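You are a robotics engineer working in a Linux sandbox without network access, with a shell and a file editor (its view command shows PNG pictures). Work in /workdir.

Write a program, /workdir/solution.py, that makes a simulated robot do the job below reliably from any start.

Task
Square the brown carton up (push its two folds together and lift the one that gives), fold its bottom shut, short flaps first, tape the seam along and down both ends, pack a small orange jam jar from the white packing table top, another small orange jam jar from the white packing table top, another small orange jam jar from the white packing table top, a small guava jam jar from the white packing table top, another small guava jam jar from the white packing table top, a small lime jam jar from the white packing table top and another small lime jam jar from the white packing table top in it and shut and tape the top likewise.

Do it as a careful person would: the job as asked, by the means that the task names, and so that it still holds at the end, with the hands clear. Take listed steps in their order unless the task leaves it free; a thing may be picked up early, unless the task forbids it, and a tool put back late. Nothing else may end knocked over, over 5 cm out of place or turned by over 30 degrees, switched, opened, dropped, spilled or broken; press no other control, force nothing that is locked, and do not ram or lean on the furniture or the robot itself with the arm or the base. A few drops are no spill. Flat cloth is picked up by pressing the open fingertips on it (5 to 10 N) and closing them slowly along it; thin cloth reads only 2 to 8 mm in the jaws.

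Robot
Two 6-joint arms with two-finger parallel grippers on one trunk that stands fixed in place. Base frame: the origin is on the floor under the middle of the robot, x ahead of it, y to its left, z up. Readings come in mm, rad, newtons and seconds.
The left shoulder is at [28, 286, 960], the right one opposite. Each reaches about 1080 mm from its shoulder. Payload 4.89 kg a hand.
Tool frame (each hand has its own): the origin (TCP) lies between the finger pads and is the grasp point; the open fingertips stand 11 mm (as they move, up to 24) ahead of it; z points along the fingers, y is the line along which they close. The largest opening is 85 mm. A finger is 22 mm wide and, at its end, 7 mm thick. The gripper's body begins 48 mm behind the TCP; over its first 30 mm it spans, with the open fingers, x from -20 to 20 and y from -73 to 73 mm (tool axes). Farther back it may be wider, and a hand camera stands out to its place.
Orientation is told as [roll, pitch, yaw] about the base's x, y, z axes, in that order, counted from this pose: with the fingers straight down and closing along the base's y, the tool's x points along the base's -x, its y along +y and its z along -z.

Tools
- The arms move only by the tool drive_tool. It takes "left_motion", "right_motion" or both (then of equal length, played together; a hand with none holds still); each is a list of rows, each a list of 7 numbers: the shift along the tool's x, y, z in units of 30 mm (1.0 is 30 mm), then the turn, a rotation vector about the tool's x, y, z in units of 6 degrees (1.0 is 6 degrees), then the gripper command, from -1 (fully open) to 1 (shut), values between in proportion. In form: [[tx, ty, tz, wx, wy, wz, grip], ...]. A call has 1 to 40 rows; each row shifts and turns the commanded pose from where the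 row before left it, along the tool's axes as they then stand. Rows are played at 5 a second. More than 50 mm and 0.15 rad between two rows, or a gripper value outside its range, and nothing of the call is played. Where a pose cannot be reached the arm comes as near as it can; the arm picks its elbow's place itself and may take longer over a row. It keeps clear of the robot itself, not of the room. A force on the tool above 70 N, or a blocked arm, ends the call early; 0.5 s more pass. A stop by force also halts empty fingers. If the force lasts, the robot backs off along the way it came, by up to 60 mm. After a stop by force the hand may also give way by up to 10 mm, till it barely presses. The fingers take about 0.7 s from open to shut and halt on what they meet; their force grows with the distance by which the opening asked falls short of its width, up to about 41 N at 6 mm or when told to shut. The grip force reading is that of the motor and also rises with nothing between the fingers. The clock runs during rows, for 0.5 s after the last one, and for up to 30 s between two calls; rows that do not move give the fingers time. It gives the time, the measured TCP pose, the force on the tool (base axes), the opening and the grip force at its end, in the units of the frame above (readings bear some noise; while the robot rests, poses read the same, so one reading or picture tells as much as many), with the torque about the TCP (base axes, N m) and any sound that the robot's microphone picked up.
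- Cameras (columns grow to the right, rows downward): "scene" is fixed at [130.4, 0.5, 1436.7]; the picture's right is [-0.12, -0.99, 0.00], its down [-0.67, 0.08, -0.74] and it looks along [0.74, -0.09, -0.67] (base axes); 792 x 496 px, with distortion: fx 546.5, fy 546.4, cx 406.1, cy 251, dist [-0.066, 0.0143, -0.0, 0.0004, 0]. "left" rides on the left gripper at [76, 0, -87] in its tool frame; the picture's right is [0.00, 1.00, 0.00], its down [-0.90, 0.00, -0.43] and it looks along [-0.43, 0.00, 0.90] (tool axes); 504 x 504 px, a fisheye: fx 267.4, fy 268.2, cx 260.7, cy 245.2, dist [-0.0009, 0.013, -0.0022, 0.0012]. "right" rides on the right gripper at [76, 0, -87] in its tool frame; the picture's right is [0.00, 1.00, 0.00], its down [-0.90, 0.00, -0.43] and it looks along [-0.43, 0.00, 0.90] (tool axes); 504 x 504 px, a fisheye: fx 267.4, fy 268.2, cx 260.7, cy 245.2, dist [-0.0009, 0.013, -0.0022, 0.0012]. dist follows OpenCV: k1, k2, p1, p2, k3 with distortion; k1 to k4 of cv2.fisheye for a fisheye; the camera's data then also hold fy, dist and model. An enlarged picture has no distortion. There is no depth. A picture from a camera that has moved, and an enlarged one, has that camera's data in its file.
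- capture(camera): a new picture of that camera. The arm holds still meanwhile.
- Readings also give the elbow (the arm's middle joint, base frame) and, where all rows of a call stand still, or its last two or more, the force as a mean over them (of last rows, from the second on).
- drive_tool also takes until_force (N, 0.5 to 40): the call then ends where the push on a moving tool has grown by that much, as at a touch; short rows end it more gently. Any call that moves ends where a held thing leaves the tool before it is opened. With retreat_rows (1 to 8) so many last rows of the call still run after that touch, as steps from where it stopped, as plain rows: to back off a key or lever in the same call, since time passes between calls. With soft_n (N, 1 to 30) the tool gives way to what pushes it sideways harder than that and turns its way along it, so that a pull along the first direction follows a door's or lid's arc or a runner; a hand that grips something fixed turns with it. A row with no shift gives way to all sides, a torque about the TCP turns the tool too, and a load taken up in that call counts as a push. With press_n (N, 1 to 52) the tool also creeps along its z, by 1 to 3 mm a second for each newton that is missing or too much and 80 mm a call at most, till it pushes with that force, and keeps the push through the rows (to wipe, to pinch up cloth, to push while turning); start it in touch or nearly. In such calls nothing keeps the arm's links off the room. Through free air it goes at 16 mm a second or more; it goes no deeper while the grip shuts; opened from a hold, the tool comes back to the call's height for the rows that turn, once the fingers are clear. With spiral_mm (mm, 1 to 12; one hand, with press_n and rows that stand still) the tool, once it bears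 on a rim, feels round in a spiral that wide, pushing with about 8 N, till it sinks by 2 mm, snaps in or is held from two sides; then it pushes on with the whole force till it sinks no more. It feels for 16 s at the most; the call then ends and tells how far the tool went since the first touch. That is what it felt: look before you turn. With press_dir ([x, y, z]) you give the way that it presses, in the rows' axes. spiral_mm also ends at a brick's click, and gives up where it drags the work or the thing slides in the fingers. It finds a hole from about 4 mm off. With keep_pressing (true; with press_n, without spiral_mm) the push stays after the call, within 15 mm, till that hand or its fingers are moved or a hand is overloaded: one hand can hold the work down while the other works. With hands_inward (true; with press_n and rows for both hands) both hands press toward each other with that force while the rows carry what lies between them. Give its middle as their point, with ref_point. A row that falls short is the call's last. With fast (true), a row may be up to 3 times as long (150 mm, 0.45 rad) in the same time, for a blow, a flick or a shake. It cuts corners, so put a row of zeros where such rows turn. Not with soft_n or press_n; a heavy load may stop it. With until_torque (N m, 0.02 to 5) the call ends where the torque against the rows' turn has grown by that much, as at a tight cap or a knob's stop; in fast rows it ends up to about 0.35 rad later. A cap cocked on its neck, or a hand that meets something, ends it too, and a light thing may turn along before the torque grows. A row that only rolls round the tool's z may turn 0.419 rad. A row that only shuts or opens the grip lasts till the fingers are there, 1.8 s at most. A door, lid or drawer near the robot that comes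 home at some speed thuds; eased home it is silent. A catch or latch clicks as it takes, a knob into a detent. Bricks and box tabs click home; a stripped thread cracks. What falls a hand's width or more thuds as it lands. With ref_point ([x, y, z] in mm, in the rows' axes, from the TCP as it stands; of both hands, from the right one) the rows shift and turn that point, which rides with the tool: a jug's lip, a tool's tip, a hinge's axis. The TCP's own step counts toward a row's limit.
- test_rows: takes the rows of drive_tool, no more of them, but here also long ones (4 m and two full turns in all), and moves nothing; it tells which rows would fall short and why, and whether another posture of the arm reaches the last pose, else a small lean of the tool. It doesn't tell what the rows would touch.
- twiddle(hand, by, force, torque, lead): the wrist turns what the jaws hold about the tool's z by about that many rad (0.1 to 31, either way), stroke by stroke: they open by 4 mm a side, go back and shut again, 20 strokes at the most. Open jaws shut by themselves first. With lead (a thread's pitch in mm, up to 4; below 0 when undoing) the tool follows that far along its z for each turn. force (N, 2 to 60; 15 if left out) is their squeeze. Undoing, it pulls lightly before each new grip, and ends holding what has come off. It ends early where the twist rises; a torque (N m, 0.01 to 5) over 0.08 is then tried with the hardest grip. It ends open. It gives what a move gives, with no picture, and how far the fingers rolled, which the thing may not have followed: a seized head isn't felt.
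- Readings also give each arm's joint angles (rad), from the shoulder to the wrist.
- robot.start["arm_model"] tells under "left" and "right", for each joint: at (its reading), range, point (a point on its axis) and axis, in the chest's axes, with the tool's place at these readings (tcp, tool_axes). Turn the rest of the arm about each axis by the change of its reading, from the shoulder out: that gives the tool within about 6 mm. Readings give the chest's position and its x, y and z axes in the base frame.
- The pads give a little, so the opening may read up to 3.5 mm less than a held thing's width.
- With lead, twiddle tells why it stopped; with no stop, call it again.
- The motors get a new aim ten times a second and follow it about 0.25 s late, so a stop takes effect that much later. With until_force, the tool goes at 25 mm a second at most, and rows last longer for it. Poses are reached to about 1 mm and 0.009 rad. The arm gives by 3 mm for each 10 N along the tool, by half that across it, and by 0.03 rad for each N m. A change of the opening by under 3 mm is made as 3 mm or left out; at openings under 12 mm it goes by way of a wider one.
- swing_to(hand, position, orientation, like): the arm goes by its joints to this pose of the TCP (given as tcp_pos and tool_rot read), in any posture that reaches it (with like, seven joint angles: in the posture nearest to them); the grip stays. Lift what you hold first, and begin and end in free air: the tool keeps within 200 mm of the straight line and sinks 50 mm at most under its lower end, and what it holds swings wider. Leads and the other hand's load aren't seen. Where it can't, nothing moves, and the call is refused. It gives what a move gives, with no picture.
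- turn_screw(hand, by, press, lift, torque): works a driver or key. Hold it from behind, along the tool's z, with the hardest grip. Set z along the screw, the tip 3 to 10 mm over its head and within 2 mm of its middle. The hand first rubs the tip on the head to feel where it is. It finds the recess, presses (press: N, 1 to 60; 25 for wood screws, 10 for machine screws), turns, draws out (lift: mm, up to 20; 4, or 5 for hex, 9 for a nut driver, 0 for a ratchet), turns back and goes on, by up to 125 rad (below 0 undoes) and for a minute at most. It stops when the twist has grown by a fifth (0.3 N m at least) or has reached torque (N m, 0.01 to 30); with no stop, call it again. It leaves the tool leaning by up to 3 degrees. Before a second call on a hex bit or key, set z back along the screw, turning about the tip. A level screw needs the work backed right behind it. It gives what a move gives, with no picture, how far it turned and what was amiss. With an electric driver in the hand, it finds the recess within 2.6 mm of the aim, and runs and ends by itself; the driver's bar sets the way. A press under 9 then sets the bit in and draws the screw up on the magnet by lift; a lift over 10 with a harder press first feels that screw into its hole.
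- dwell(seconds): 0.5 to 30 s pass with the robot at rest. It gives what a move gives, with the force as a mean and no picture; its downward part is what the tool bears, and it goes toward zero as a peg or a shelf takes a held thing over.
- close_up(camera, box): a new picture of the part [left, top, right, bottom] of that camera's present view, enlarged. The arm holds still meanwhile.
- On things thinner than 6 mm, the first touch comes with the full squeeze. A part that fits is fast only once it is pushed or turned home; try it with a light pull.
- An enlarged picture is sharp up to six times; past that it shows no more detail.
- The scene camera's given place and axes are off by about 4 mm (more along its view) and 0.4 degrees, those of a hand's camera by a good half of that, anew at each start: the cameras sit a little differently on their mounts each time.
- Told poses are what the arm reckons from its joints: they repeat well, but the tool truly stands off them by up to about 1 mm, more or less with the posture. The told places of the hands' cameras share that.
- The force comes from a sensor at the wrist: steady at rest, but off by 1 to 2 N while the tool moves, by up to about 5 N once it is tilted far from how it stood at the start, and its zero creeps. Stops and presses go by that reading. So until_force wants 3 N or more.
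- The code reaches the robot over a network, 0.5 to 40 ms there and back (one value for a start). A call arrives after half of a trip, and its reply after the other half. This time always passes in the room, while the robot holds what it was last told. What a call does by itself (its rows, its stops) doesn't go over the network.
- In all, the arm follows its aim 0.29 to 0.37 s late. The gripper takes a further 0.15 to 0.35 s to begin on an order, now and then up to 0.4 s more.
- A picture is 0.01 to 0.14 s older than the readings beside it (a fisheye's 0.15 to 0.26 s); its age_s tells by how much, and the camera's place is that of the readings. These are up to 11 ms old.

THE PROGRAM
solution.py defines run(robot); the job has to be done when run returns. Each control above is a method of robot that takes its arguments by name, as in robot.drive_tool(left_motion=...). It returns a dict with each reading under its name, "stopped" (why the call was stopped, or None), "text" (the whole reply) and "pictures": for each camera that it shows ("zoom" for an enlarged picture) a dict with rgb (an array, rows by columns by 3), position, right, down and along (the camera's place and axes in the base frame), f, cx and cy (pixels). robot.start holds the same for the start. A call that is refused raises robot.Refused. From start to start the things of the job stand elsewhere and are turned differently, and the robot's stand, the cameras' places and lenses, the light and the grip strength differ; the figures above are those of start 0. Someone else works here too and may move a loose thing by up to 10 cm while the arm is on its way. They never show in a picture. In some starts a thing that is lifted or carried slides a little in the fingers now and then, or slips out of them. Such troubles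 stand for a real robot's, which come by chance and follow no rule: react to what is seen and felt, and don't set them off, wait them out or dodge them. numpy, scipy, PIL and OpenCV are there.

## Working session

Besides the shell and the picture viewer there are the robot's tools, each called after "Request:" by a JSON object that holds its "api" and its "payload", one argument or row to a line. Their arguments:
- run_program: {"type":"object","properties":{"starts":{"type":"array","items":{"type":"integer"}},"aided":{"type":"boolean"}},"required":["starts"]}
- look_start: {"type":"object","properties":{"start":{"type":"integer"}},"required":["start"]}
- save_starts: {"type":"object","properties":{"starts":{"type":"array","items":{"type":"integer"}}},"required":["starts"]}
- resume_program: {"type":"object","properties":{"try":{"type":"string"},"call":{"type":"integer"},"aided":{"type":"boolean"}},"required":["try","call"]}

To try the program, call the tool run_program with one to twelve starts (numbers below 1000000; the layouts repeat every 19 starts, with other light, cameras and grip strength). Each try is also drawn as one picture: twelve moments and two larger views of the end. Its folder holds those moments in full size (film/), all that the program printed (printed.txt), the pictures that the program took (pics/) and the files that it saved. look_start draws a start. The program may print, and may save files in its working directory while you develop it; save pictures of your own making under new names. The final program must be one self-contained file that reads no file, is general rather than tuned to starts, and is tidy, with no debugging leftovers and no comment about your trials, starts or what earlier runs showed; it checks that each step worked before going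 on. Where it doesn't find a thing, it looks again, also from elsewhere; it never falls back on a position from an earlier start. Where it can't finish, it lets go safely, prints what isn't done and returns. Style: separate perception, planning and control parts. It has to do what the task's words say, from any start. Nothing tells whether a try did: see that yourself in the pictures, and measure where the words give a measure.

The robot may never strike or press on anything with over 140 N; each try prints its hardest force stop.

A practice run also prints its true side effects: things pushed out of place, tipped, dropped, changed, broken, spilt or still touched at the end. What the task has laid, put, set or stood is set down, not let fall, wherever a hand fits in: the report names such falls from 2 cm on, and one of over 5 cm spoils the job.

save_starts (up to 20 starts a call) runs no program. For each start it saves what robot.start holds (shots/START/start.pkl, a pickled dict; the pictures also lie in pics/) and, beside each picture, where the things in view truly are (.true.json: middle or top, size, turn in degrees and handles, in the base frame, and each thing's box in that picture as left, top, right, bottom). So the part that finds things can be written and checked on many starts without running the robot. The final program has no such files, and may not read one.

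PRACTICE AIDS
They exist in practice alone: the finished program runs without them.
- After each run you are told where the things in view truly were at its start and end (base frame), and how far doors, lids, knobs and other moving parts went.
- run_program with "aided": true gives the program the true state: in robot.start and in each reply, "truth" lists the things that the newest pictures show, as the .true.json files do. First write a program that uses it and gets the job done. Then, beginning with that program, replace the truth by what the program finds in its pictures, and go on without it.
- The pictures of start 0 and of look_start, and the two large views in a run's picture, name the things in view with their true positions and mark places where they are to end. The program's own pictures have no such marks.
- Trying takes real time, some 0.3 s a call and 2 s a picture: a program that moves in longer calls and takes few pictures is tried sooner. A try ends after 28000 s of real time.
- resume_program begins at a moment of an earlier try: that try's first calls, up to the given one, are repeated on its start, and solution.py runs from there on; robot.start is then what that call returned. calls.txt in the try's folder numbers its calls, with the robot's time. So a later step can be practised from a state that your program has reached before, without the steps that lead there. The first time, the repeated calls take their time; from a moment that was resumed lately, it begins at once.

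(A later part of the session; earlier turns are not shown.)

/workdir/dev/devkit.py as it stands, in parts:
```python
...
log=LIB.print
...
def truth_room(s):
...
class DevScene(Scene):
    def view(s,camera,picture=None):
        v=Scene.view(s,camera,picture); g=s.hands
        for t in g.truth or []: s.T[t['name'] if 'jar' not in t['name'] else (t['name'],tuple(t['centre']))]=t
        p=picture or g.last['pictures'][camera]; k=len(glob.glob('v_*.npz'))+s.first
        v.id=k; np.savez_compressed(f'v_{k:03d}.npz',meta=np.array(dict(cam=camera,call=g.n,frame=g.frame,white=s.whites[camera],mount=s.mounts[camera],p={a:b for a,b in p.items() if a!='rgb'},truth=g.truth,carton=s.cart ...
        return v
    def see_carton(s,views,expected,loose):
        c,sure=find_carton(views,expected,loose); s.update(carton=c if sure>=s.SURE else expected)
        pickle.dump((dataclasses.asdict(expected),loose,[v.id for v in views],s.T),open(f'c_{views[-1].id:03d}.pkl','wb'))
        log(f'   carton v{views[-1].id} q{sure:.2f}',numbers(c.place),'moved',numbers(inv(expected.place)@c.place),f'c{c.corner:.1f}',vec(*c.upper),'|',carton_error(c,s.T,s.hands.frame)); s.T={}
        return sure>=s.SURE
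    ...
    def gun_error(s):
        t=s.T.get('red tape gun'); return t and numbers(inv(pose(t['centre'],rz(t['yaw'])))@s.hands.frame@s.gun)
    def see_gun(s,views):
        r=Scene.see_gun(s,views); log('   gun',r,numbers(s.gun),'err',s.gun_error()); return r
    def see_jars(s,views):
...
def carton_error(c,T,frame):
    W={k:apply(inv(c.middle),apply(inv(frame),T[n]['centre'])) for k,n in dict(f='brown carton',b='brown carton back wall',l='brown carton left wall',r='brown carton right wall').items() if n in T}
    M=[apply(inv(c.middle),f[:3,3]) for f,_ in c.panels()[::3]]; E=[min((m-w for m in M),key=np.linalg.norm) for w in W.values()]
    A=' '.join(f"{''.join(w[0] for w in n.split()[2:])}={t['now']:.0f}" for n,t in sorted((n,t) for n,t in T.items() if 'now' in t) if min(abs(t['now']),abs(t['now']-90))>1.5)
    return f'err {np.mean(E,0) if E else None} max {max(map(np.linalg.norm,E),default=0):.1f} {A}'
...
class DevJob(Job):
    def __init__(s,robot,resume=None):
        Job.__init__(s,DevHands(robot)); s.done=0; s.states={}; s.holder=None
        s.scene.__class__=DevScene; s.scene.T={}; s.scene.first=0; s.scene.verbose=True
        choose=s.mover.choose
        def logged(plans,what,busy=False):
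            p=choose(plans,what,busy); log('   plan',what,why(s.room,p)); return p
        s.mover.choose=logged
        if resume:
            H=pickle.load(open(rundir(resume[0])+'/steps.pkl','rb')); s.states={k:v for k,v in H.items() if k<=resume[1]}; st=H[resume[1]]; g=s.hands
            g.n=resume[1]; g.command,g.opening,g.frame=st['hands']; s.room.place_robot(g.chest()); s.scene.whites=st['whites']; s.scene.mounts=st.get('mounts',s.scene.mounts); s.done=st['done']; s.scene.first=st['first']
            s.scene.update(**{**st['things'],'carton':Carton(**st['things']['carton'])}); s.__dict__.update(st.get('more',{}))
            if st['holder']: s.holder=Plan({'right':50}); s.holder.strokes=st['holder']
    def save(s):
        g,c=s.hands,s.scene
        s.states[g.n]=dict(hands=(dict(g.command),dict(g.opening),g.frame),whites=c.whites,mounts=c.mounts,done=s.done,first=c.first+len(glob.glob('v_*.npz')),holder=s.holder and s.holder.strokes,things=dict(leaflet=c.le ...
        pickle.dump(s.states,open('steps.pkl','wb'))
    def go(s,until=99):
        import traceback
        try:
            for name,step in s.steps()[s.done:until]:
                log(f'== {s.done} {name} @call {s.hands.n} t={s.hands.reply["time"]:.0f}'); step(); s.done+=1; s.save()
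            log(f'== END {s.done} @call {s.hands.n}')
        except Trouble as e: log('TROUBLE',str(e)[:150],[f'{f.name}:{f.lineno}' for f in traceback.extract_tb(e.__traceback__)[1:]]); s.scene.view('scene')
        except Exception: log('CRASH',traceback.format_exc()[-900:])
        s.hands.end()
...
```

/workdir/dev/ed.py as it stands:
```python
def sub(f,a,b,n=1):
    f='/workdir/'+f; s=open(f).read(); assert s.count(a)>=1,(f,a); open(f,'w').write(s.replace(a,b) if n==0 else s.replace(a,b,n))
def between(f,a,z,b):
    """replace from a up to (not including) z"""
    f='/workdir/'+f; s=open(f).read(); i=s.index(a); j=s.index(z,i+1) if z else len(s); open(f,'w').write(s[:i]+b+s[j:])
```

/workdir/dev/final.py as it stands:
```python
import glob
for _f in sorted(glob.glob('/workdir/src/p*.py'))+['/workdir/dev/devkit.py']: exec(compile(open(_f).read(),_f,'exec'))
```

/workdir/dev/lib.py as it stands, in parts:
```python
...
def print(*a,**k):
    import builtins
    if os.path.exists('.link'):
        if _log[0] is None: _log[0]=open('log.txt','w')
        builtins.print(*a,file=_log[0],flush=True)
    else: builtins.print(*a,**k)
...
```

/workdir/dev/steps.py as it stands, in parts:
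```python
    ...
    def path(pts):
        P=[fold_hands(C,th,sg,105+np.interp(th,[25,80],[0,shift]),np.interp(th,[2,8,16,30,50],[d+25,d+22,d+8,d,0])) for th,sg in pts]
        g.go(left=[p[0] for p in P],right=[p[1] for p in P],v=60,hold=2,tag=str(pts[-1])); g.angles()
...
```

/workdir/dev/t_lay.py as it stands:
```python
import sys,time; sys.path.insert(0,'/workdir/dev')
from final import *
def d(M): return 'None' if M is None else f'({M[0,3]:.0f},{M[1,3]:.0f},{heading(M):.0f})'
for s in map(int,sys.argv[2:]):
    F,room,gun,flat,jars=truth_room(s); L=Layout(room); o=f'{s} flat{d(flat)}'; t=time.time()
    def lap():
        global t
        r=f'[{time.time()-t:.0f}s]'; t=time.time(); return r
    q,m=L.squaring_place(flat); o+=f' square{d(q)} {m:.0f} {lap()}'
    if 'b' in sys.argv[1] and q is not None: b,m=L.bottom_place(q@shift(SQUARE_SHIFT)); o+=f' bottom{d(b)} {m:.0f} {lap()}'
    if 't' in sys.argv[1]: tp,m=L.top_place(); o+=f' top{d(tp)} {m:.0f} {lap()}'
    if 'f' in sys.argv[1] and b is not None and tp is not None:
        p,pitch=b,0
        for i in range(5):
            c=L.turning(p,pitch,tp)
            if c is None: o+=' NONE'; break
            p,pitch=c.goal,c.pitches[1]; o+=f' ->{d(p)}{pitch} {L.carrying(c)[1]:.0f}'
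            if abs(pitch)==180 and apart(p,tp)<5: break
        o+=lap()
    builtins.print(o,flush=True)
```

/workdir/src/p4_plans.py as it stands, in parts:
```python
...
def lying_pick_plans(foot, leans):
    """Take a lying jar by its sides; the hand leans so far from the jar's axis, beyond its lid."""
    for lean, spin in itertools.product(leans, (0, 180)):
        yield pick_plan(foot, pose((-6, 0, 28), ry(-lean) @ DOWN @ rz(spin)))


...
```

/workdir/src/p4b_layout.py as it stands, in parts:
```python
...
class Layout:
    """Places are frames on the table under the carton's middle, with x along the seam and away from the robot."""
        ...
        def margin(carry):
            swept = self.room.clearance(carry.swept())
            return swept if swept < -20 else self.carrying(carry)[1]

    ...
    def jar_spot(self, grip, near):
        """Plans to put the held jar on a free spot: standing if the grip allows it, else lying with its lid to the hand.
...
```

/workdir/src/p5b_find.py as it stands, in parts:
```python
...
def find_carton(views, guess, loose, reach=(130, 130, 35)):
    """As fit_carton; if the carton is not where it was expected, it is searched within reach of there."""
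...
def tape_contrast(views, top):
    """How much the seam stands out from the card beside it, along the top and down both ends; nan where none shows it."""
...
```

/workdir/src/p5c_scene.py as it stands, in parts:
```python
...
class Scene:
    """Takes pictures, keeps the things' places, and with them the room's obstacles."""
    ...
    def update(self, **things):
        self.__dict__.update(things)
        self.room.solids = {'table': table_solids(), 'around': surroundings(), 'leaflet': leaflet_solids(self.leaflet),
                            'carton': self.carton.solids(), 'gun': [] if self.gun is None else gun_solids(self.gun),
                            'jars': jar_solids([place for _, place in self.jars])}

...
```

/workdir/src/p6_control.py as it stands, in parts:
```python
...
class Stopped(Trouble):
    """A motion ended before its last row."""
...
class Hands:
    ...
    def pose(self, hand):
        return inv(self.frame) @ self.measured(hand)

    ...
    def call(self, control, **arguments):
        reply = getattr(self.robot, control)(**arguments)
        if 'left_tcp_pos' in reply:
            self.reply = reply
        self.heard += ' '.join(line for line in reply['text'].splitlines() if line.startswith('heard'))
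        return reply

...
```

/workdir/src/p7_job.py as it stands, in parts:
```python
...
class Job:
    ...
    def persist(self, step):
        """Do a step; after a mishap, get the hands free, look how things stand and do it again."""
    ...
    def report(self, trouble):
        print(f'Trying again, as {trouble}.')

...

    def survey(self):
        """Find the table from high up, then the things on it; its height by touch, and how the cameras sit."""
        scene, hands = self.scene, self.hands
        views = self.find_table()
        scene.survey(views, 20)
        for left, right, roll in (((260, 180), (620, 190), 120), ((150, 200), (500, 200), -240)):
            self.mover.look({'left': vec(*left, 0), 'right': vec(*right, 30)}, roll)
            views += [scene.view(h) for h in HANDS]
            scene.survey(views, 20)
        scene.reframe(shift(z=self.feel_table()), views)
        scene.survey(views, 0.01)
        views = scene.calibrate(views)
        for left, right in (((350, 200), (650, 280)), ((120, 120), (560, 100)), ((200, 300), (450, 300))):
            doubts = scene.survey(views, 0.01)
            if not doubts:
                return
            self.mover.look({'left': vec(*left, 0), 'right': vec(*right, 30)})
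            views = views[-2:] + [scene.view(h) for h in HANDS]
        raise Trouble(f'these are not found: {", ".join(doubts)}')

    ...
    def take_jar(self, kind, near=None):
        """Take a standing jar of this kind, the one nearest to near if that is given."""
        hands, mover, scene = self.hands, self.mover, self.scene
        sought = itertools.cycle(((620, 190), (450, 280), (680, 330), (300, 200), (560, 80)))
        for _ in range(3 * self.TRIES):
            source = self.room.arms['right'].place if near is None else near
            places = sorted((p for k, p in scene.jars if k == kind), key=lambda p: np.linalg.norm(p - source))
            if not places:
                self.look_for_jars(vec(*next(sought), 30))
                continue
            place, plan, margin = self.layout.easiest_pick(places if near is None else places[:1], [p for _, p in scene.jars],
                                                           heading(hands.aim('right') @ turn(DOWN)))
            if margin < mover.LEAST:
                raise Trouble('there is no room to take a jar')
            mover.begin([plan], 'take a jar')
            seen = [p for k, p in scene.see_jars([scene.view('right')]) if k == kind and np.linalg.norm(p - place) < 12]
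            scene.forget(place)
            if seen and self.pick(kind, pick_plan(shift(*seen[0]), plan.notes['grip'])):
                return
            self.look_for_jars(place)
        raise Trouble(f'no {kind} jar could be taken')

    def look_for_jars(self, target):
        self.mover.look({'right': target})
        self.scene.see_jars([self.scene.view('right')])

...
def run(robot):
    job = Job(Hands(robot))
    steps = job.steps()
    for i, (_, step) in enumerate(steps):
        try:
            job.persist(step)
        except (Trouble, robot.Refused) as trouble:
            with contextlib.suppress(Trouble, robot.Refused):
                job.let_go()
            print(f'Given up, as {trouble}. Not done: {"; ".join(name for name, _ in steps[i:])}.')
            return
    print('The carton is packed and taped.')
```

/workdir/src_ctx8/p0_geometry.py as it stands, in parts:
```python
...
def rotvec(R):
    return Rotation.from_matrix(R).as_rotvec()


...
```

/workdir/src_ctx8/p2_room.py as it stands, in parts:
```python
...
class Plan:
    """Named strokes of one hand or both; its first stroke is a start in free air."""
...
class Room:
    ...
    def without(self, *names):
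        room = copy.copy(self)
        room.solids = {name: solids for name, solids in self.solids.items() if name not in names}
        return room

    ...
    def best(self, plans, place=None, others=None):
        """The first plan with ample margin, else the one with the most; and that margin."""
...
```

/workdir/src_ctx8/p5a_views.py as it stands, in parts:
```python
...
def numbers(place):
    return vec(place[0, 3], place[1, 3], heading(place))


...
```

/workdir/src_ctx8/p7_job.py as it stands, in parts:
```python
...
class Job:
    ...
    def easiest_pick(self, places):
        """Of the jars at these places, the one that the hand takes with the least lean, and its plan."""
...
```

```bash
cd /workdir && grep -h -A3 -E '^\[[0-9]+\] reach L' runs/048_start{5,11}/log.txt | cut -c1-100 | head -10; cat > /tmp/e3.py <<'EOF'
import sys; sys.path.insert(0,'/workdir/dev')
from ed import *
f='src/p6_control.py'
sub(f,'''        reply = getattr(self.robot, control)(**arguments)
''','''        try:
            reply = getattr(self.robot, control)(**arguments)
        except self.robot.Refused as refusal:
            raise Stopped(f'a call was refused ({refusal})') from refusal
''')
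f='src/p7_job.py'
sub(f,'except (Trouble, robot.Refused) as trouble:','except Exception as trouble:')
sub(f,'contextlib.suppress(Trouble, robot.Refused)','contextlib.suppress(Exception)')
sub(f,'''(300, 200), (560, 80)))
''','''(300, 200), (560, 80)))
        missed = []
''')
sub(f,'''            if not places:
                self.look_for''','''            places = [p for p in places if sum(np.linalg.norm(p - m) < 12 for m in missed) < 2]
            if not places:
                self.look_for''')
sub(f,'''            self.look_for_jars(place)
''','''            missed.append(place)
            self.look_for_jars(place)
''')
f='dev/devkit.py'
between(f,'    def see_carton(','    def survey','''    def see_carton(s,views,guesses,loose):
        F=[find_carton(views,g,loose) for g in guesses]; k=int(np.argmax([f[1] for f in F])); c,sure=F[k]; expected=guesses[k]
        if sure>=s.SURE: s.update(carton=c)
        pickle.dump((dataclasses.asdict(expected),loose,[v.id for v in views],s.T),open(f'c_{views[-1].id:03d}.pkl','wb'))
        log(f'   carton v{views[-1].id} q{sure:.2f}',*([[round(f[1],2) for f in F]] if len(F)>1 else []),numbers(c.place),'moved',numbers(inv(expected.place)@c.place),f'c{c.corner:.1f}',vec(*c.upper),'|',carton_error(c,s.T,s.hands.frame)); s.T={}
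        return sure>=s.SURE
    def see_loose_jar(s,view,near,reach):
        f=Scene.see_loose_jar(s,view,near,reach); log(f'   loose v{view.id}',None if f is None else (f[:3,3],f[:3,2])); return f
''')
sub(f,'''see_gun(s,views):
        r=Scene.see_gun(s,views);''','''see_gun(s,views,*a):
        r=Scene.see_gun(s,views,*a);''')
sub(f,"log('   gun',r,numbers(s.gun),'err',s.gun_error()); return r","log(f'   gun v{views[-1].id}',r,*([] if s.gun is None else [numbers(s.gun),'err',s.gun_error()])); return r")
sub(f,"s.done=st['done'];","s.done=st['done']-('more' not in st and st['done']>=5);")
sub(f,"            if st['holder']: s.holder=Plan({'right':50}); s.holder.strokes=st['holder']\n","")
sub(f,"holder=s.holder and s.holder.strokes,","more=dict(gun_home=s.gun_home),")
sub(f,"step(); s.done+=1","s.persist(step); s.done+=1")
sub(f,"    def save(s):",'''    def report(s,e):
        import traceback
        log('RETRY',str(e)[:110],[f'{f.name}:{f.lineno}' for f in traceback.extract_tb(e.__traceback__)[1:] if 'src' in f.filename][:4]); s.scene.view('scene')
    def measure_gun(s):
        g=s.grip; r=Job.measure_gun(s); d=inv(g)@s.grip; log('   gun in hand',r,d[:3,3],np.degrees(rotvec(d[:3,:3]))); return r
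    def save(s):''')
sub(f,"traceback.extract_tb(e.__traceback__)[1:]]); s.scene.view('scene')\n        except Exception","traceback.extract_tb(e.__traceback__)[1:] if 'src' in f.filename]); s.scene.view('scene')\n        except Exception")
open('/workdir/'+f,'a').write('''
_fj,_st,_fl=find_jar_in_hand,shows_tape,fit_lid
def find_jar_in_hand(view,tool,grip):
    g,q=_fj(view,tool,grip); d=inv(grip)@g; log(f'   jar in hand v{getattr(view,"id",0)} q{q:.2f}',d[:3,3],np.degrees(rotvec(d[:3,:3]))); return g,q
def shows_tape(views,top):
    r=_st(views,top); log(f'   tape v{views[-1].id}',r,' '.join('-' if np.isnan(c) else f'{c*100:.0f}' for c in tape_contrast(views,top))); return r
def fit_lid(view,place):
    p,q=_fl(view,place)
    if sys._getframe(1).f_code.co_name=='pack': log(f'   lid v{view.id} q{q:.2f}',p-place)
    return p,q
''')
EOF
python /tmp/e3.py; sed -i 's/L.bottom_place(q@shift(SQUARE_SHIFT))/L.bottom_place(Carton(q@shift(115),None,85).lying,85)/' dev/t_lay.py
export OMP_NUM_THREADS=1 OPENBLAS_NUM_THREADS=1; cat > /tmp/t.py <<'EOF'
import sys; sys.path.insert(0,'/workdir/dev')
from final import *
import time
F,room,gun,flat,jars=truth_room(5); L=Layout(room)
for k,p in jars:
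    t=time.time(); place,plan,m=L.easiest_pick([p],[q for _,q in jars],0); print(k,p,round(m,1),round(room.margin(plan),1),plan.notes['grip'][2,2].round(2),round(time.time()-t,1))
for a in range(0,360,45):
    foot=pose((600,60,0),rz(a))@JAR_LYING; r=room.without('jars')
    print(a,r.best(lying_pick_plans(foot,RIGHTING))[1].round(0) if 0 else round(r.best(lying_pick_plans(foot,RIGHTING))[1]),round(r.best(lying_pick_plans(foot,RELAYING))[1]))
for g in (JAR_UPRIGHT,pose((-6,0,28),ry(-45)@DOWN),pose((-6,0,28),ry(-90)@DOWN),pose((-6,0,28),ry(-90)@DOWN@rz(180))):
    t=time.time(); p,m=room.best(L.jar_spot(g,vec(650,200,100))); print(p.notes['foot'][:3,3],p.notes['foot'][:3,2],m,round(time.time()-t,1))
EOF
python /tmp/t.py; python -m pyflakes --version
```

```text
[52] reach L 341,47,58 f-0,1,1 g50 
[53] grip L 341,47,58 f-1,1,0 g4 
[54] turn L 424,23,217 f0,-1,0 g4 
[55] set L 424,22,213 f-0,-2,1 g4 stopped in row 3 (left hand): TOUCH
--
[90] reach L 124,140,33 f0,0,-0 g55 R 405,195,181 f-1,-3,15 g52 
[91] grip L 124,140,33 f-0,0,0 g22 R 405,195,181 f-1,-2,14 g52 
[92] lift L 124,140,143 f0,0,-4 g22 R 405,195,181 f-1,-2,14 g52 
   plan tape l table 90
--
orange [674.6 111.5   0. ] 15.0 -3.7 -1.0 0.0
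orange [541.   55.6   0. ] 15.0 -2.5 -1.0 0.0
orange [606.1 136.3   0. ] 11.0 -3.7 -1.0 0.0
guava [606.8 217.6   0. ] 15.0 -2.5 -1.0 0.0
guava [675.4 182.9   0. ] 9.7 -3.7 -1.0 0.0
lime [693.  315.2   0. ] 15.0 -2.5 -0.87 0.0
lime [599.7 286.9   0. ] 15.0 -4.3 -0.97 0.0
0 15 15
45 5 15
90 4 15
135 15 15
180 15 15
225 15 15
270 15 15
315 15 15
[510. 200.   0.] [0. 0. 1.] 15.0 0.1
[450.  80.   0.] [0. 0. 1.] 11.311515716594187 0.7
[532.5 187.   21.5] [-0.9  0.5  0. ] 15.0 1.7
[532.5 187.   21.5] [-0.9  0.5  0. ] 15.0 1.5
python3.13: No module named pyflakes
```

```bash
cd /workdir && ./go 99
```

```text
(no output)
```

Request:
{"api": "run_program", "payload": {
  "starts": [5,11,13,16],
  "aided": true
}}

```text
start 5: the program ran to its end; ended at 925 s after 503 calls; force stops 0; side effects: none; picture: runs/050_start5/film.png
truly, at the start (base frame, mm): brown carton middle [585.0, 152.0, 742.0], turned -22.0 degrees; small orange jam jar middle [807.0, -137.0, 766.0], turned -57.0 degrees; brown carton inside top [571.0, 118.0, 813.0], turned -22.0 degrees; small orange jam jar middle [673.0, -82.0, 766.0], turned -61.0 degrees; small orange jam jar middle [776.0, -71.0, 766.0], turned -47.0 degrees; small guava jam jar middle [834.0, -14.0, 766.0], turned -49.0 degrees; small guava jam jar middle [858.0, -87.0, 766.0], turned -56.0 degrees; small lime jam jar middle [964.0, -6.0, 766.0], turned -32.0 degrees; small lime jam jar middle [878.0, 40.0, 766.0], turned -64.0 degrees; carton leaflet middle [891.0, 279.0, 873.0], turned -42.0 degrees; brown carton front top flap middle [614.0, 225.0, 742.0], turned to 0.0 degrees (shut 90.0, open 0.0); brown carton left top flap middle [580.0, 235.0, 748.0], turned to 0.0 degrees (shut 90.0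, open 0.0); ice pop mould middle [968.0, -190.0, 942.0], turned -41.0 degrees; brown carton back top flap middle [744.0, 173.0, 751.0], turned to 0.0 degrees (shut 90.0, open 0.0); brown carton left wall middle [552.0, 165.0, 748.0], turned to 2.0 degrees (shut 90.0, open 0.0); red tape gun middle [444.0, 323.0, 769.0], turned 51.0 degrees
truly, at the end (base frame, mm): brown carton middle [672.0, 30.0, 785.0], turned -119.0 degrees; brown carton right top flap middle [577.0, 3.0, 824.0], turned to 90.0 degrees (shut 90.0, open 0.0); brown carton back top flap middle [580.0, 86.0, 828.0], turned to 90.3 degrees (shut 90.0, open 0.0); brown carton back wall middle [548.0, 103.0, 785.0], turned to 88.2 degrees (shut 90.0, open 0.0); brown carton right wall middle [559.0, -27.0, 785.0], turned to 91.8 degrees (shut 90.0, open 0.0); brown carton front top flap middle [641.0, 47.0, 828.0], turned to 90.3 degrees (shut 90.0, open 0.0); brown carton left top flap middle [643.0, 129.0, 824.0], turned to 90.0 degrees (shut 90.0, open 0.0); brown carton left wall middle [662.0, 160.0, 785.0], turned to 91.8 degrees (shut 90.0, open 0.0); red tape gun middle [447.0, 323.0, 769.0], turned 52.0 degrees
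truly, parts that move: brown carton front top flap turns from 90 (shut) to 0 (open) degrees: 0 at the start, -95.4 to 90.3 on the way, 90.3 at the end; brown carton left top flap turns from 90 (shut) to 0 (open) degrees: 0 at the start, -97.3 to 103.7 on the way, 90 at the end; brown carton back top flap turns from 90 (shut) to 0 (open) degrees: 0 at the start, -96 to 90.8 on the way, 90.3 at the end; brown carton left wall turns from 90 (shut) to 0 (open) degrees: 2 at the start, 2 to 135 on the way, 91.8 at the end; brown carton left bottom flap turns from 90 (shut) to 0 (open) degrees: 0 at the start, 0 to 103.9 on the way, 89.7 at the end; brown carton back bottom flap turns from 90 (shut) to 0 (open) degrees: 0 at the start, 0 to 91.2 on the way, 90 at the end; brown carton right bottom flap turns from 90 (shut) to 0 (open) degrees: -0 at the start, -0 to 102.6 on the way, 89.7 at the end; brown carton back wall turns from 90 (shut) to 0 (open) degrees: 178 at the start, 45 to 178 on the way, 88.2 at the end

start 11: the program ran to its end; ended at 867 s after 464 calls; force stops 0; side effects: none; picture: runs/050_start11/film.png
truly, at the start (base frame, mm): small orange jam jar middle [700.0, -124.0, 766.0], turned -35.0 degrees; brown carton inside top [462.0, 27.0, 813.0], turned -49.0 degrees; small orange jam jar middle [644.0, -193.0, 766.0], turned -29.0 degrees; small orange jam jar middle [719.0, -217.0, 766.0], turned -62.0 degrees; small guava jam jar middle [790.0, -165.0, 766.0], turned -61.0 degrees; small guava jam jar middle [766.0, -68.0, 766.0], turned -67.0 degrees; small lime jam jar middle [868.0, -77.0, 766.0], turned -35.0 degrees; small lime jam jar middle [817.0, -22.0, 766.0], turned -56.0 degrees; brown carton left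 top flap middle [524.0, 127.0, 748.0], turned to 0.0 degrees (shut 90.0, open 0.0); brown carton front top flap middle [550.0, 103.0, 742.0], turned to 0.0 degrees (shut 90.0, open 0.0); brown carton left wall middle [467.0, 78.0, 748.0], turned to 2.0 degrees (shut 90.0, open 0.0); carton leaflet middle [802.0, 194.0, 873.0], turned -44.0 degrees; brown carton back top flap middle [641.0, -4.0, 751.0], turned to 0.0 degrees (shut 90.0, open 0.0); ice pop mould middle [897.0, -261.0, 942.0], turned -41.0 degrees; brown carton back wall middle [581.0, -55.0, 751.0], turned to 178.0 degrees (shut 90.0, open 0.0); brown carton left bottom flap middle [410.0, 29.0, 748.0], turned to 0.0 degrees (shut 90.0, open 0.0)
truly, at the end (base frame, mm): brown carton middle [600.0, -38.0, 785.0], turned -119.0 degrees; brown carton right top flap middle [504.0, -66.0, 824.0], turned to 90.0 degrees (shut 90.0, open 0.0); brown carton back top flap middle [506.0, 15.0, 828.0], turned to 90.3 degrees (shut 90.0, open 0.0); brown carton back wall middle [475.0, 32.0, 785.0], turned to 89.3 degrees (shut 90.0, open 0.0); brown carton right wall middle [486.0, -97.0, 785.0], turned to 90.7 degrees (shut 90.0, open 0.0); brown carton front top flap middle [569.0, -21.0, 828.0], turned to 89.9 degrees (shut 90.0, open 0.0); brown carton left top flap middle [571.0, 60.0, 824.0], turned to 90.0 degrees (shut 90.0, open 0.0); brown carton left wall middle [589.0, 91.0, 785.0], turned to 90.7 degrees (shut 90.0, open 0.0); red tape gun middle [389.0, 271.0, 769.0], turned 49.0 degrees
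truly, parts that move: brown carton left top flap turns from 90 (shut) to 0 (open) degrees: 0 at the start, -96.9 to 102.4 on the way, 90 at the end; brown carton front top flap turns from 90 (shut) to 0 (open) degrees: 0 at the start, -95.5 to 89.9 on the way, 89.9 at the end; brown carton left wall turns from 90 (shut) to 0 (open) degrees: 2 at the start, 2 to 135 on the way, 90.7 at the end; brown carton back top flap turns from 90 (shut) to 0 (open) degrees: 0 at the start, -94.8 to 91 on the way, 90.3 at the end; brown carton back wall turns from 90 (shut) to 0 (open) degrees: 178 at the start, 45 to 178 on the way, 89.3 at the end; brown carton left bottom flap turns from 90 (shut) to 0 (open) degrees: 0 at the start, -0.1 to 102.4 on the way, 89.7 at the end; brown carton right bottom flap turns from 90 (shut) to 0 (open) degrees: -0 at the start, -0 to 102.4 on the way, 89.7 at the end; brown carton back bottom flap turns from 90 (shut) to 0 (open) degrees: 0 at the start, 0 to 91.1 on the way, 90 at the end

start 13: the program ran to its end; ended at 183 s after 81 calls; force stops 0; side effects: none; picture: runs/050_start13/film.png
truly, at the start (base frame, mm): brown carton middle [390.0, -285.0, 742.0], turned -90.0 degrees; small orange jam jar middle [278.0, -593.0, 766.0], turned -101.0 degrees; brown carton inside top [353.0, -285.0, 813.0], turned -90.0 degrees; small orange jam jar middle [317.0, -668.0, 766.0], turned -90.0 degrees; small orange jam jar middle [356.0, -593.0, 766.0], turned -79.0 degrees; small guava jam jar middle [395.0, -668.0, 766.0], turned -101.0 degrees; small guava jam jar middle [434.0, -593.0, 766.0], turned -90.0 degrees; small lime jam jar middle [512.0, -593.0, 766.0], turned -101.0 degrees; small lime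 jam jar middle [473.0, -668.0, 766.0], turned -79.0 degrees; ice pop mould middle [400.0, -955.0, 942.0], turned -88.0 degrees; ice pop mould middle [400.0, -887.0, 942.0], turned -93.0 degrees; ice pop mould middle [400.0, -819.0, 942.0], turned -86.0 degrees; ice pop mould middle [485.0, -921.0, 942.0], turned -83.0 degrees; ice pop mould middle [485.0, -853.0, 942.0], turned -96.0 degrees; red tape gun middle [414.0, -83.0, 769.0], turned 5.0 degrees; ice pop stand middle [440.0, -1125.0, 921.0], turned -90.0 degrees
truly, at the end (base frame, mm): brown carton middle [396.0, -393.0, 742.0], turned -85.0 degrees; small orange jam jar middle [278.0, -593.0, 766.0], turned -101.0 degrees; small orange jam jar middle [317.0, -668.0, 766.0], turned -90.0 degrees; small orange jam jar middle [356.0, -593.0, 766.0], turned -79.0 degrees; small guava jam jar middle [395.0, -668.0, 766.0], turned -101.0 degrees; small guava jam jar middle [434.0, -593.0, 766.0], turned -90.0 degrees; small lime jam jar middle [512.0, -593.0, 766.0], turned -101.0 degrees; small lime jam jar middle [473.0, -668.0, 766.0], turned -79.0 degrees; brown carton back wall middle [397.0, -406.0, 885.0], turned to 95.4 degrees (shut 90.0, open 0.0); brown carton back bottom flap middle [318.0, -414.0, 885.0], turned to 0.0 degrees (shut 90.0, open 0.0); brown carton back top flap middle [475.0, -399.0, 885.0], turned to 0.0 degrees (shut 90.0, open 0.0); brown carton left wall middle [386.0, -293.0, 814.0], turned to 84.6 degrees (shut 90.0, open 0.0); brown carton left bottom flap middle [312.0, -300.0, 814.0], turned to 0.0 degrees (shut 90.0, open 0.0); brown carton left top flap middle [461.0, -286.0, 814.0], turned to 0.0 degrees (shut 90.0, open 0.0); brown carton right wall middle [406.0,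 -506.0, 813.0], turned to 84.6 degrees (shut 90.0, open 0.0); brown carton right bottom flap middle [332.0, -513.0, 813.0], turned to -0.0 degrees (shut 90.0, open 0.0)
truly, parts that move: brown carton back top flap turns from 90 (shut) to 0 (open) degrees: 0 at the start, 0 to 0 on the way, 0 at the end; brown carton back wall turns from 90 (shut) to 0 (open) degrees: 178 at the start, 45 to 178 on the way, 95.4 at the end; brown carton right wall turns from 90 (shut) to 0 (open) degrees: 2 at the start, 2 to 84.6 on the way, 84.6 at the end; brown carton front top flap turns from 90 (shut) to 0 (open) degrees: 0 at the start, 0 to 0 on the way, 0 at the end; brown carton back bottom flap turns from 90 (shut) to 0 (open) degrees: 0 at the start, 0 to 0 on the way, 0 at the end; brown carton right bottom flap turns from 90 (shut) to 0 (open) degrees: -0 at the start, -0 to -0 on the way, -0 at the end; brown carton left top flap turns from 90 (shut) to 0 (open) degrees: 0 at the start, 0 to 0 on the way, 0 at the end; brown carton left bottom flap turns from 90 (shut) to 0 (open) degrees: 0 at the start, 0 to 0 on the way, 0 at the end

start 16: the program ran to its end; ended at 172 s after 80 calls; force stops 0; side effects: none; picture: runs/050_start16/film.png
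truly, at the start (base frame, mm): brown carton middle [462.0, -244.0, 742.0], turned -99.0 degrees; small orange jam jar middle [406.0, -520.0, 766.0], turned -75.0 degrees; brown carton inside top [426.0, -238.0, 813.0], turned -99.0 degrees; small orange jam jar middle [322.0, -505.0, 766.0], turned -94.0 degrees; small orange jam jar middle [324.0, -619.0, 766.0], turned -74.0 degrees; small guava jam jar middle [491.0, -521.0, 766.0], turned -81.0 degrees; small guava jam jar middle [408.0, -627.0, 766.0], turned -122.0 degrees; small lime jam jar middle [521.0, -614.0, 766.0], turned -78.0 degrees; small lime jam jar middle [557.0, -542.0, 766.0], turned -95.0 degrees; ice pop mould middle [450.0, -769.0, 942.0], turned -86.0 degrees; red tape gun middle [478.0, -30.0, 769.0], turned 6.0 degrees; ice pop mould middle [535.0, -803.0, 942.0], turned -96.0 degrees; ice pop mould middle [450.0, -837.0, 942.0], turned -93.0 degrees; brown carton left top flap middle [542.0, -221.0, 748.0], turned to 0.0 degrees (shut 90.0, open 0.0); brown carton left wall middle [468.0, -209.0, 748.0], turned to 2.0 degrees (shut 90.0, open 0.0); brown carton front top flap middle [540.0, -256.0, 742.0], turned to 0.0 degrees (shut 90.0, open 0.0)
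truly, at the end (base frame, mm): brown carton middle [443.0, -333.0, 742.0], turned -68.0 degrees; small orange jam jar middle [406.0, -520.0, 766.0], turned -75.0 degrees; brown carton inside top [408.0, -347.0, 813.0], turned -68.0 degrees; small orange jam jar middle [322.0, -505.0, 766.0], turned -94.0 degrees; small orange jam jar middle [324.0, -619.0, 766.0], turned -74.0 degrees; small guava jam jar middle [491.0, -521.0, 766.0], turned -81.0 degrees; small guava jam jar middle [408.0, -627.0, 766.0], turned -122.0 degrees; small lime jam jar middle [521.0, -614.0, 766.0], turned -78.0 degrees; small lime jam jar middle [557.0, -542.0, 766.0], turned -95.0 degrees; brown carton back wall middle [447.0, -345.0, 885.0], turned to 95.3 degrees (shut 90.0, open 0.0); brown carton back top flap middle [521.0, -316.0, 885.0], turned to 0.0 degrees (shut 90.0, open 0.0); brown carton back bottom flap middle [374.0, -374.0, 885.0], turned to 0.0 degrees (shut 90.0, open 0.0); brown carton left wall middle [405.0, -240.0, 814.0], turned to 84.7 degrees (shut 90.0, open 0.0); brown carton left top flap middle [475.0, -212.0, 814.0], turned to 0.0 degrees (shut 90.0, open 0.0); brown carton left bottom flap middle [336.0, -268.0, 814.0], turned to 0.0 degrees (shut 90.0, open 0.0); brown carton right wall middle [485.0, -439.0, 813.0], turned to 84.7 degrees (shut 90.0, open 0.0)
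truly, parts that move: brown carton left top flap turns from 90 (shut) to 0 (open) degrees: 0 at the start, 0 to 0 on the way, 0 at the end; brown carton left wall turns from 90 (shut) to 0 (open) degrees: 2 at the start, 2 to 135 on the way, 84.7 at the end; brown carton front top flap turns from 90 (shut) to 0 (open) degrees: 0 at the start, 0 to 0 on the way, 0 at the end; brown carton back top flap turns from 90 (shut) to 0 (open) degrees: 0 at the start, 0 to 0 on the way, 0 at the end; brown carton right top flap turns from 90 (shut) to 0 (open) degrees: -0 at the start, -0 to -0 on the way, -0 at the end; brown carton back wall turns from 90 (shut) to 0 (open) degrees: 178 at the start, 45 to 178 on the way, 95.3 at the end; brown carton right wall turns from 90 (shut) to 0 (open) degrees: 2 at the start, 2 to 135 on the way, 84.7 at the end; brown carton back bottom flap turns from 90 (shut) to 0 (open) degrees: 0 at the start, 0 to 0 on the way, 0 at the end
```

```bash
cd /workdir; for s in 5 11; do grep -E '^(==|RETRY|TROUBLE|CRASH)|tape v|in hand|lid v|loose|left the tool' runs/050_start$s/log.txt | cut -c1-170; echo; done; for s in 13 16; do grep -E '^(==|RETRY|TROUBLE|CRASH)' runs/050_start$s/log.txt | cut -c1-170; done
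```

```text
== 0 find the things @call 0 t=0
== 1 square the carton up @call 15 t=48
== 2 stand the carton bottom up @call 47 t=111
== 3 fold the bottom shut and tape it @call 62 t=139
   gun in hand True [-3.  -0.3  2.1] [ 0.1 11.8 -0.1]
   gun in hand True [-4.7 -0.   0.7] [-0.2  9.5 -0.2]
RETRY the tape does not run from end to end ['close:203']
   gun in hand True [-3.6 -0.5  2.8] [ 0.1 14.3  0. ]
   gun in hand True [-2.9 -0.3  1.1] [-0.2  7.7 -0.4]
== 4 turn the carton over @call 198 t=403
== 5 open the top flaps @call 240 t=487
== 6 pack jar 1 (orange) @call 262 t=527
   jar in hand v71 q0.95 [-0.4  0.4 -0.4] [ 1.  -0.5  0. ]
   lid v72 q0.83 [-0.1  0.7  0. ]
== 7 pack jar 2 (orange) @call 284 t=560
   jar in hand v75 q0.90 [-1.2 -0.5 -3.7] [-0.3 -3.4  0. ]
   lid v76 q0.69 [ 0.8 -2.1  0. ]
== 8 pack jar 3 (orange) @call 304 t=591
   jar in hand v80 q0.88 [-1.   0.9 -0.8] [-0.9  2.6  0. ]
   lid v81 q0.83 [0.6 0.4 0. ]
== 9 pack jar 4 (guava) @call 327 t=630
   jar in hand v84 q0.84 [-0.7  0.6  1.2] [-0.5  0.5  0. ]
   lid v85 q0.83 [-1.7  0.6  0. ]
== 10 pack jar 5 (guava) @call 347 t=658
   jar in hand v88 q0.95 [-0.8 -1.2 -1.1] [-1.4 -2.6  0. ]
   lid v89 q0.83 [1.3 1.2 0. ]
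== 11 pack jar 6 (lime) @call 367 t=687
   jar in hand v93 q0.95 [-0.7 -0.9  2.3] [ 0.9 -3.5 -0. ]
   lid v94 q0.86 [2.5 0.8 0. ]
== 12 pack jar 7 (lime) @call 401 t=734
   jar in hand v98 q0.92 [-1.6 -0.9  1.8] [ 0.  -3.6 -0. ]
   lid v99 q0.86 [2.2 2.5 0. ]
== 13 fold the top shut and tape it @call 435 t=784
   gun in hand True [-4.9 -0.4  1.8] [-0.2 16.4 -0.2]
   gun in hand True [-4.2 -0.4 -1.9] [0.3 2.8 0.1]
   tape v110 True 53 50 52 51 54 53 62 58 59 58 58 57 64 66 66 68 68 43 45 48 - - -
== END 14 @call 502

== 0 find the things @call 0 t=0
== 1 square the carton up @call 27 t=109
== 2 stand the carton bottom up @call 59 t=163
== 3 fold the bottom shut and tape it @call 73 t=188
   gun in hand True [-0.5 -0.7  4.2] [-0.4  1.6 -0.6]
   gun in hand True [-1.5 -0.   1.5] [0.7 3.4 0.3]
   tape v41 True 50 49 46 43 46 48 48 52 53 56 57 60 65 61 66 66 78 62 70 79 - - -
== 4 turn the carton over @call 139 t=318
== 5 open the top flaps @call 182 t=393
== 6 pack jar 1 (orange) @call 204 t=429
   jar in hand v69 q0.92 [0.6 0.3 0.5] [ 1.  -0.4 -0. ]
   lid v70 q0.86 [-0.7  1.4  0. ]
== 7 pack jar 2 (orange) @call 225 t=464
   jar in hand v73 q0.90 [-4.2  0.3  0.8] [ 0.5 11.3 -0. ]
RETRY the jar has turned in the hand ['pack:359', 'measure_jar:414']
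   jar in hand v79 q0.87 [-3.8  0.2  5.5] [-0.3 -5.8  0. ]
   lid v80 q0.78 [-0.6 -0.5  0. ]
== 8 pack jar 3 (orange) @call 268 t=527
   jar in hand v83 q0.90 [-0.2 -1.  -1.1] [-0.3  1.5  0. ]
   lid v84 q0.79 [0.3 1.  0. ]
== 9 pack jar 4 (guava) @call 288 t=560
   jar in hand v87 q0.93 [-0.2 -1.  -0.2] [0.2 0.6 0. ]
   lid v88 q0.83 [-1.1  1.8  0. ]
== 10 pack jar 5 (guava) @call 308 t=595
   jar in hand v91 q0.97 [-0.2  0.2  0.4] [-1.7 -1.8 -0. ]
   lid v92 q0.93 [0.7 2.  0. ]
== 11 pack jar 6 (lime) @call 328 t=626
   jar in hand v95 q1.00 [-0.1  0.9  0.1] [ 0.8 -3.7  0. ]
   lid v96 q0.90 [2.3 0.6 0. ]
== 12 pack jar 7 (lime) @call 348 t=652
   jar in hand v99 q0.97 [-0.6  0.9  2.1] [ 0.3 -3.9 -0. ]
   lid v100 q0.97 [2.1 2.  0. ]
== 13 fold the top shut and tape it @call 368 t=679
RETRY there is no room to fold the left flap ['close:192', 'fold:214', 'begin:68', 'choose:30']
RETRY there is no room to fold the left flap ['close:192', 'fold:214', 'begin:68', 'choose:30']
   gun in hand True [ 2.1 -0.6  2.9] [-0.1 -3.4 -0.4]
   gun in hand True [-0.2 -0.2  3.4] [0.1 3.8 0.1]
   tape v125 True 59 54 46 50 48 53 49 52 52 50 56 51 57 63 67 66 75 39 50 54 - - -
== END 14 @call 463

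== 0 find the things @call 0 t=0
== 1 square the carton up @call 15 t=52
RETRY stopped in row 3 (right hand): the held thing left the tool; the commanded pose is now the measured one ['square:138', 'slide_clear:161', 'move:105', 'drive:135']
== 2 stand the carton bottom up @call 48 t=114
RETRY there is no free way for the arms ['stand:171', 'approach:122', 'begin:68', 'choose:27']
RETRY there is no free way for the arms ['stand:171', 'approach:122', 'begin:68', 'choose:27']
RETRY there is no free way for the arms ['stand:171', 'approach:122', 'begin:68', 'choose:27']
RETRY there is no free way for the arms ['stand:171', 'approach:122', 'begin:68', 'choose:27']
TROUBLE there is no free way for the arms ['persist:38', 'stand:171', 'approach:122', 'begin:68', 'choose:27', 'make_way:39', 'travel:54']
== 0 find the things @call 0 t=0
== 1 square the carton up @call 15 t=48
== 2 stand the carton bottom up @call 47 t=113
RETRY there is no free way for the arms ['stand:171', 'approach:122', 'begin:68', 'choose:27']
RETRY there is no free way for the arms ['stand:171', 'approach:122', 'begin:68', 'choose:27']
RETRY there is no free way for the arms ['stand:171', 'approach:122', 'begin:68', 'choose:27']
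RETRY there is no free way for the arms ['stand:171', 'approach:122', 'begin:68', 'choose:27']
TROUBLE there is no free way for the arms ['persist:38', 'stand:171', 'approach:122', 'begin:68', 'choose:27', 'make_way:39', 'travel:54']
```

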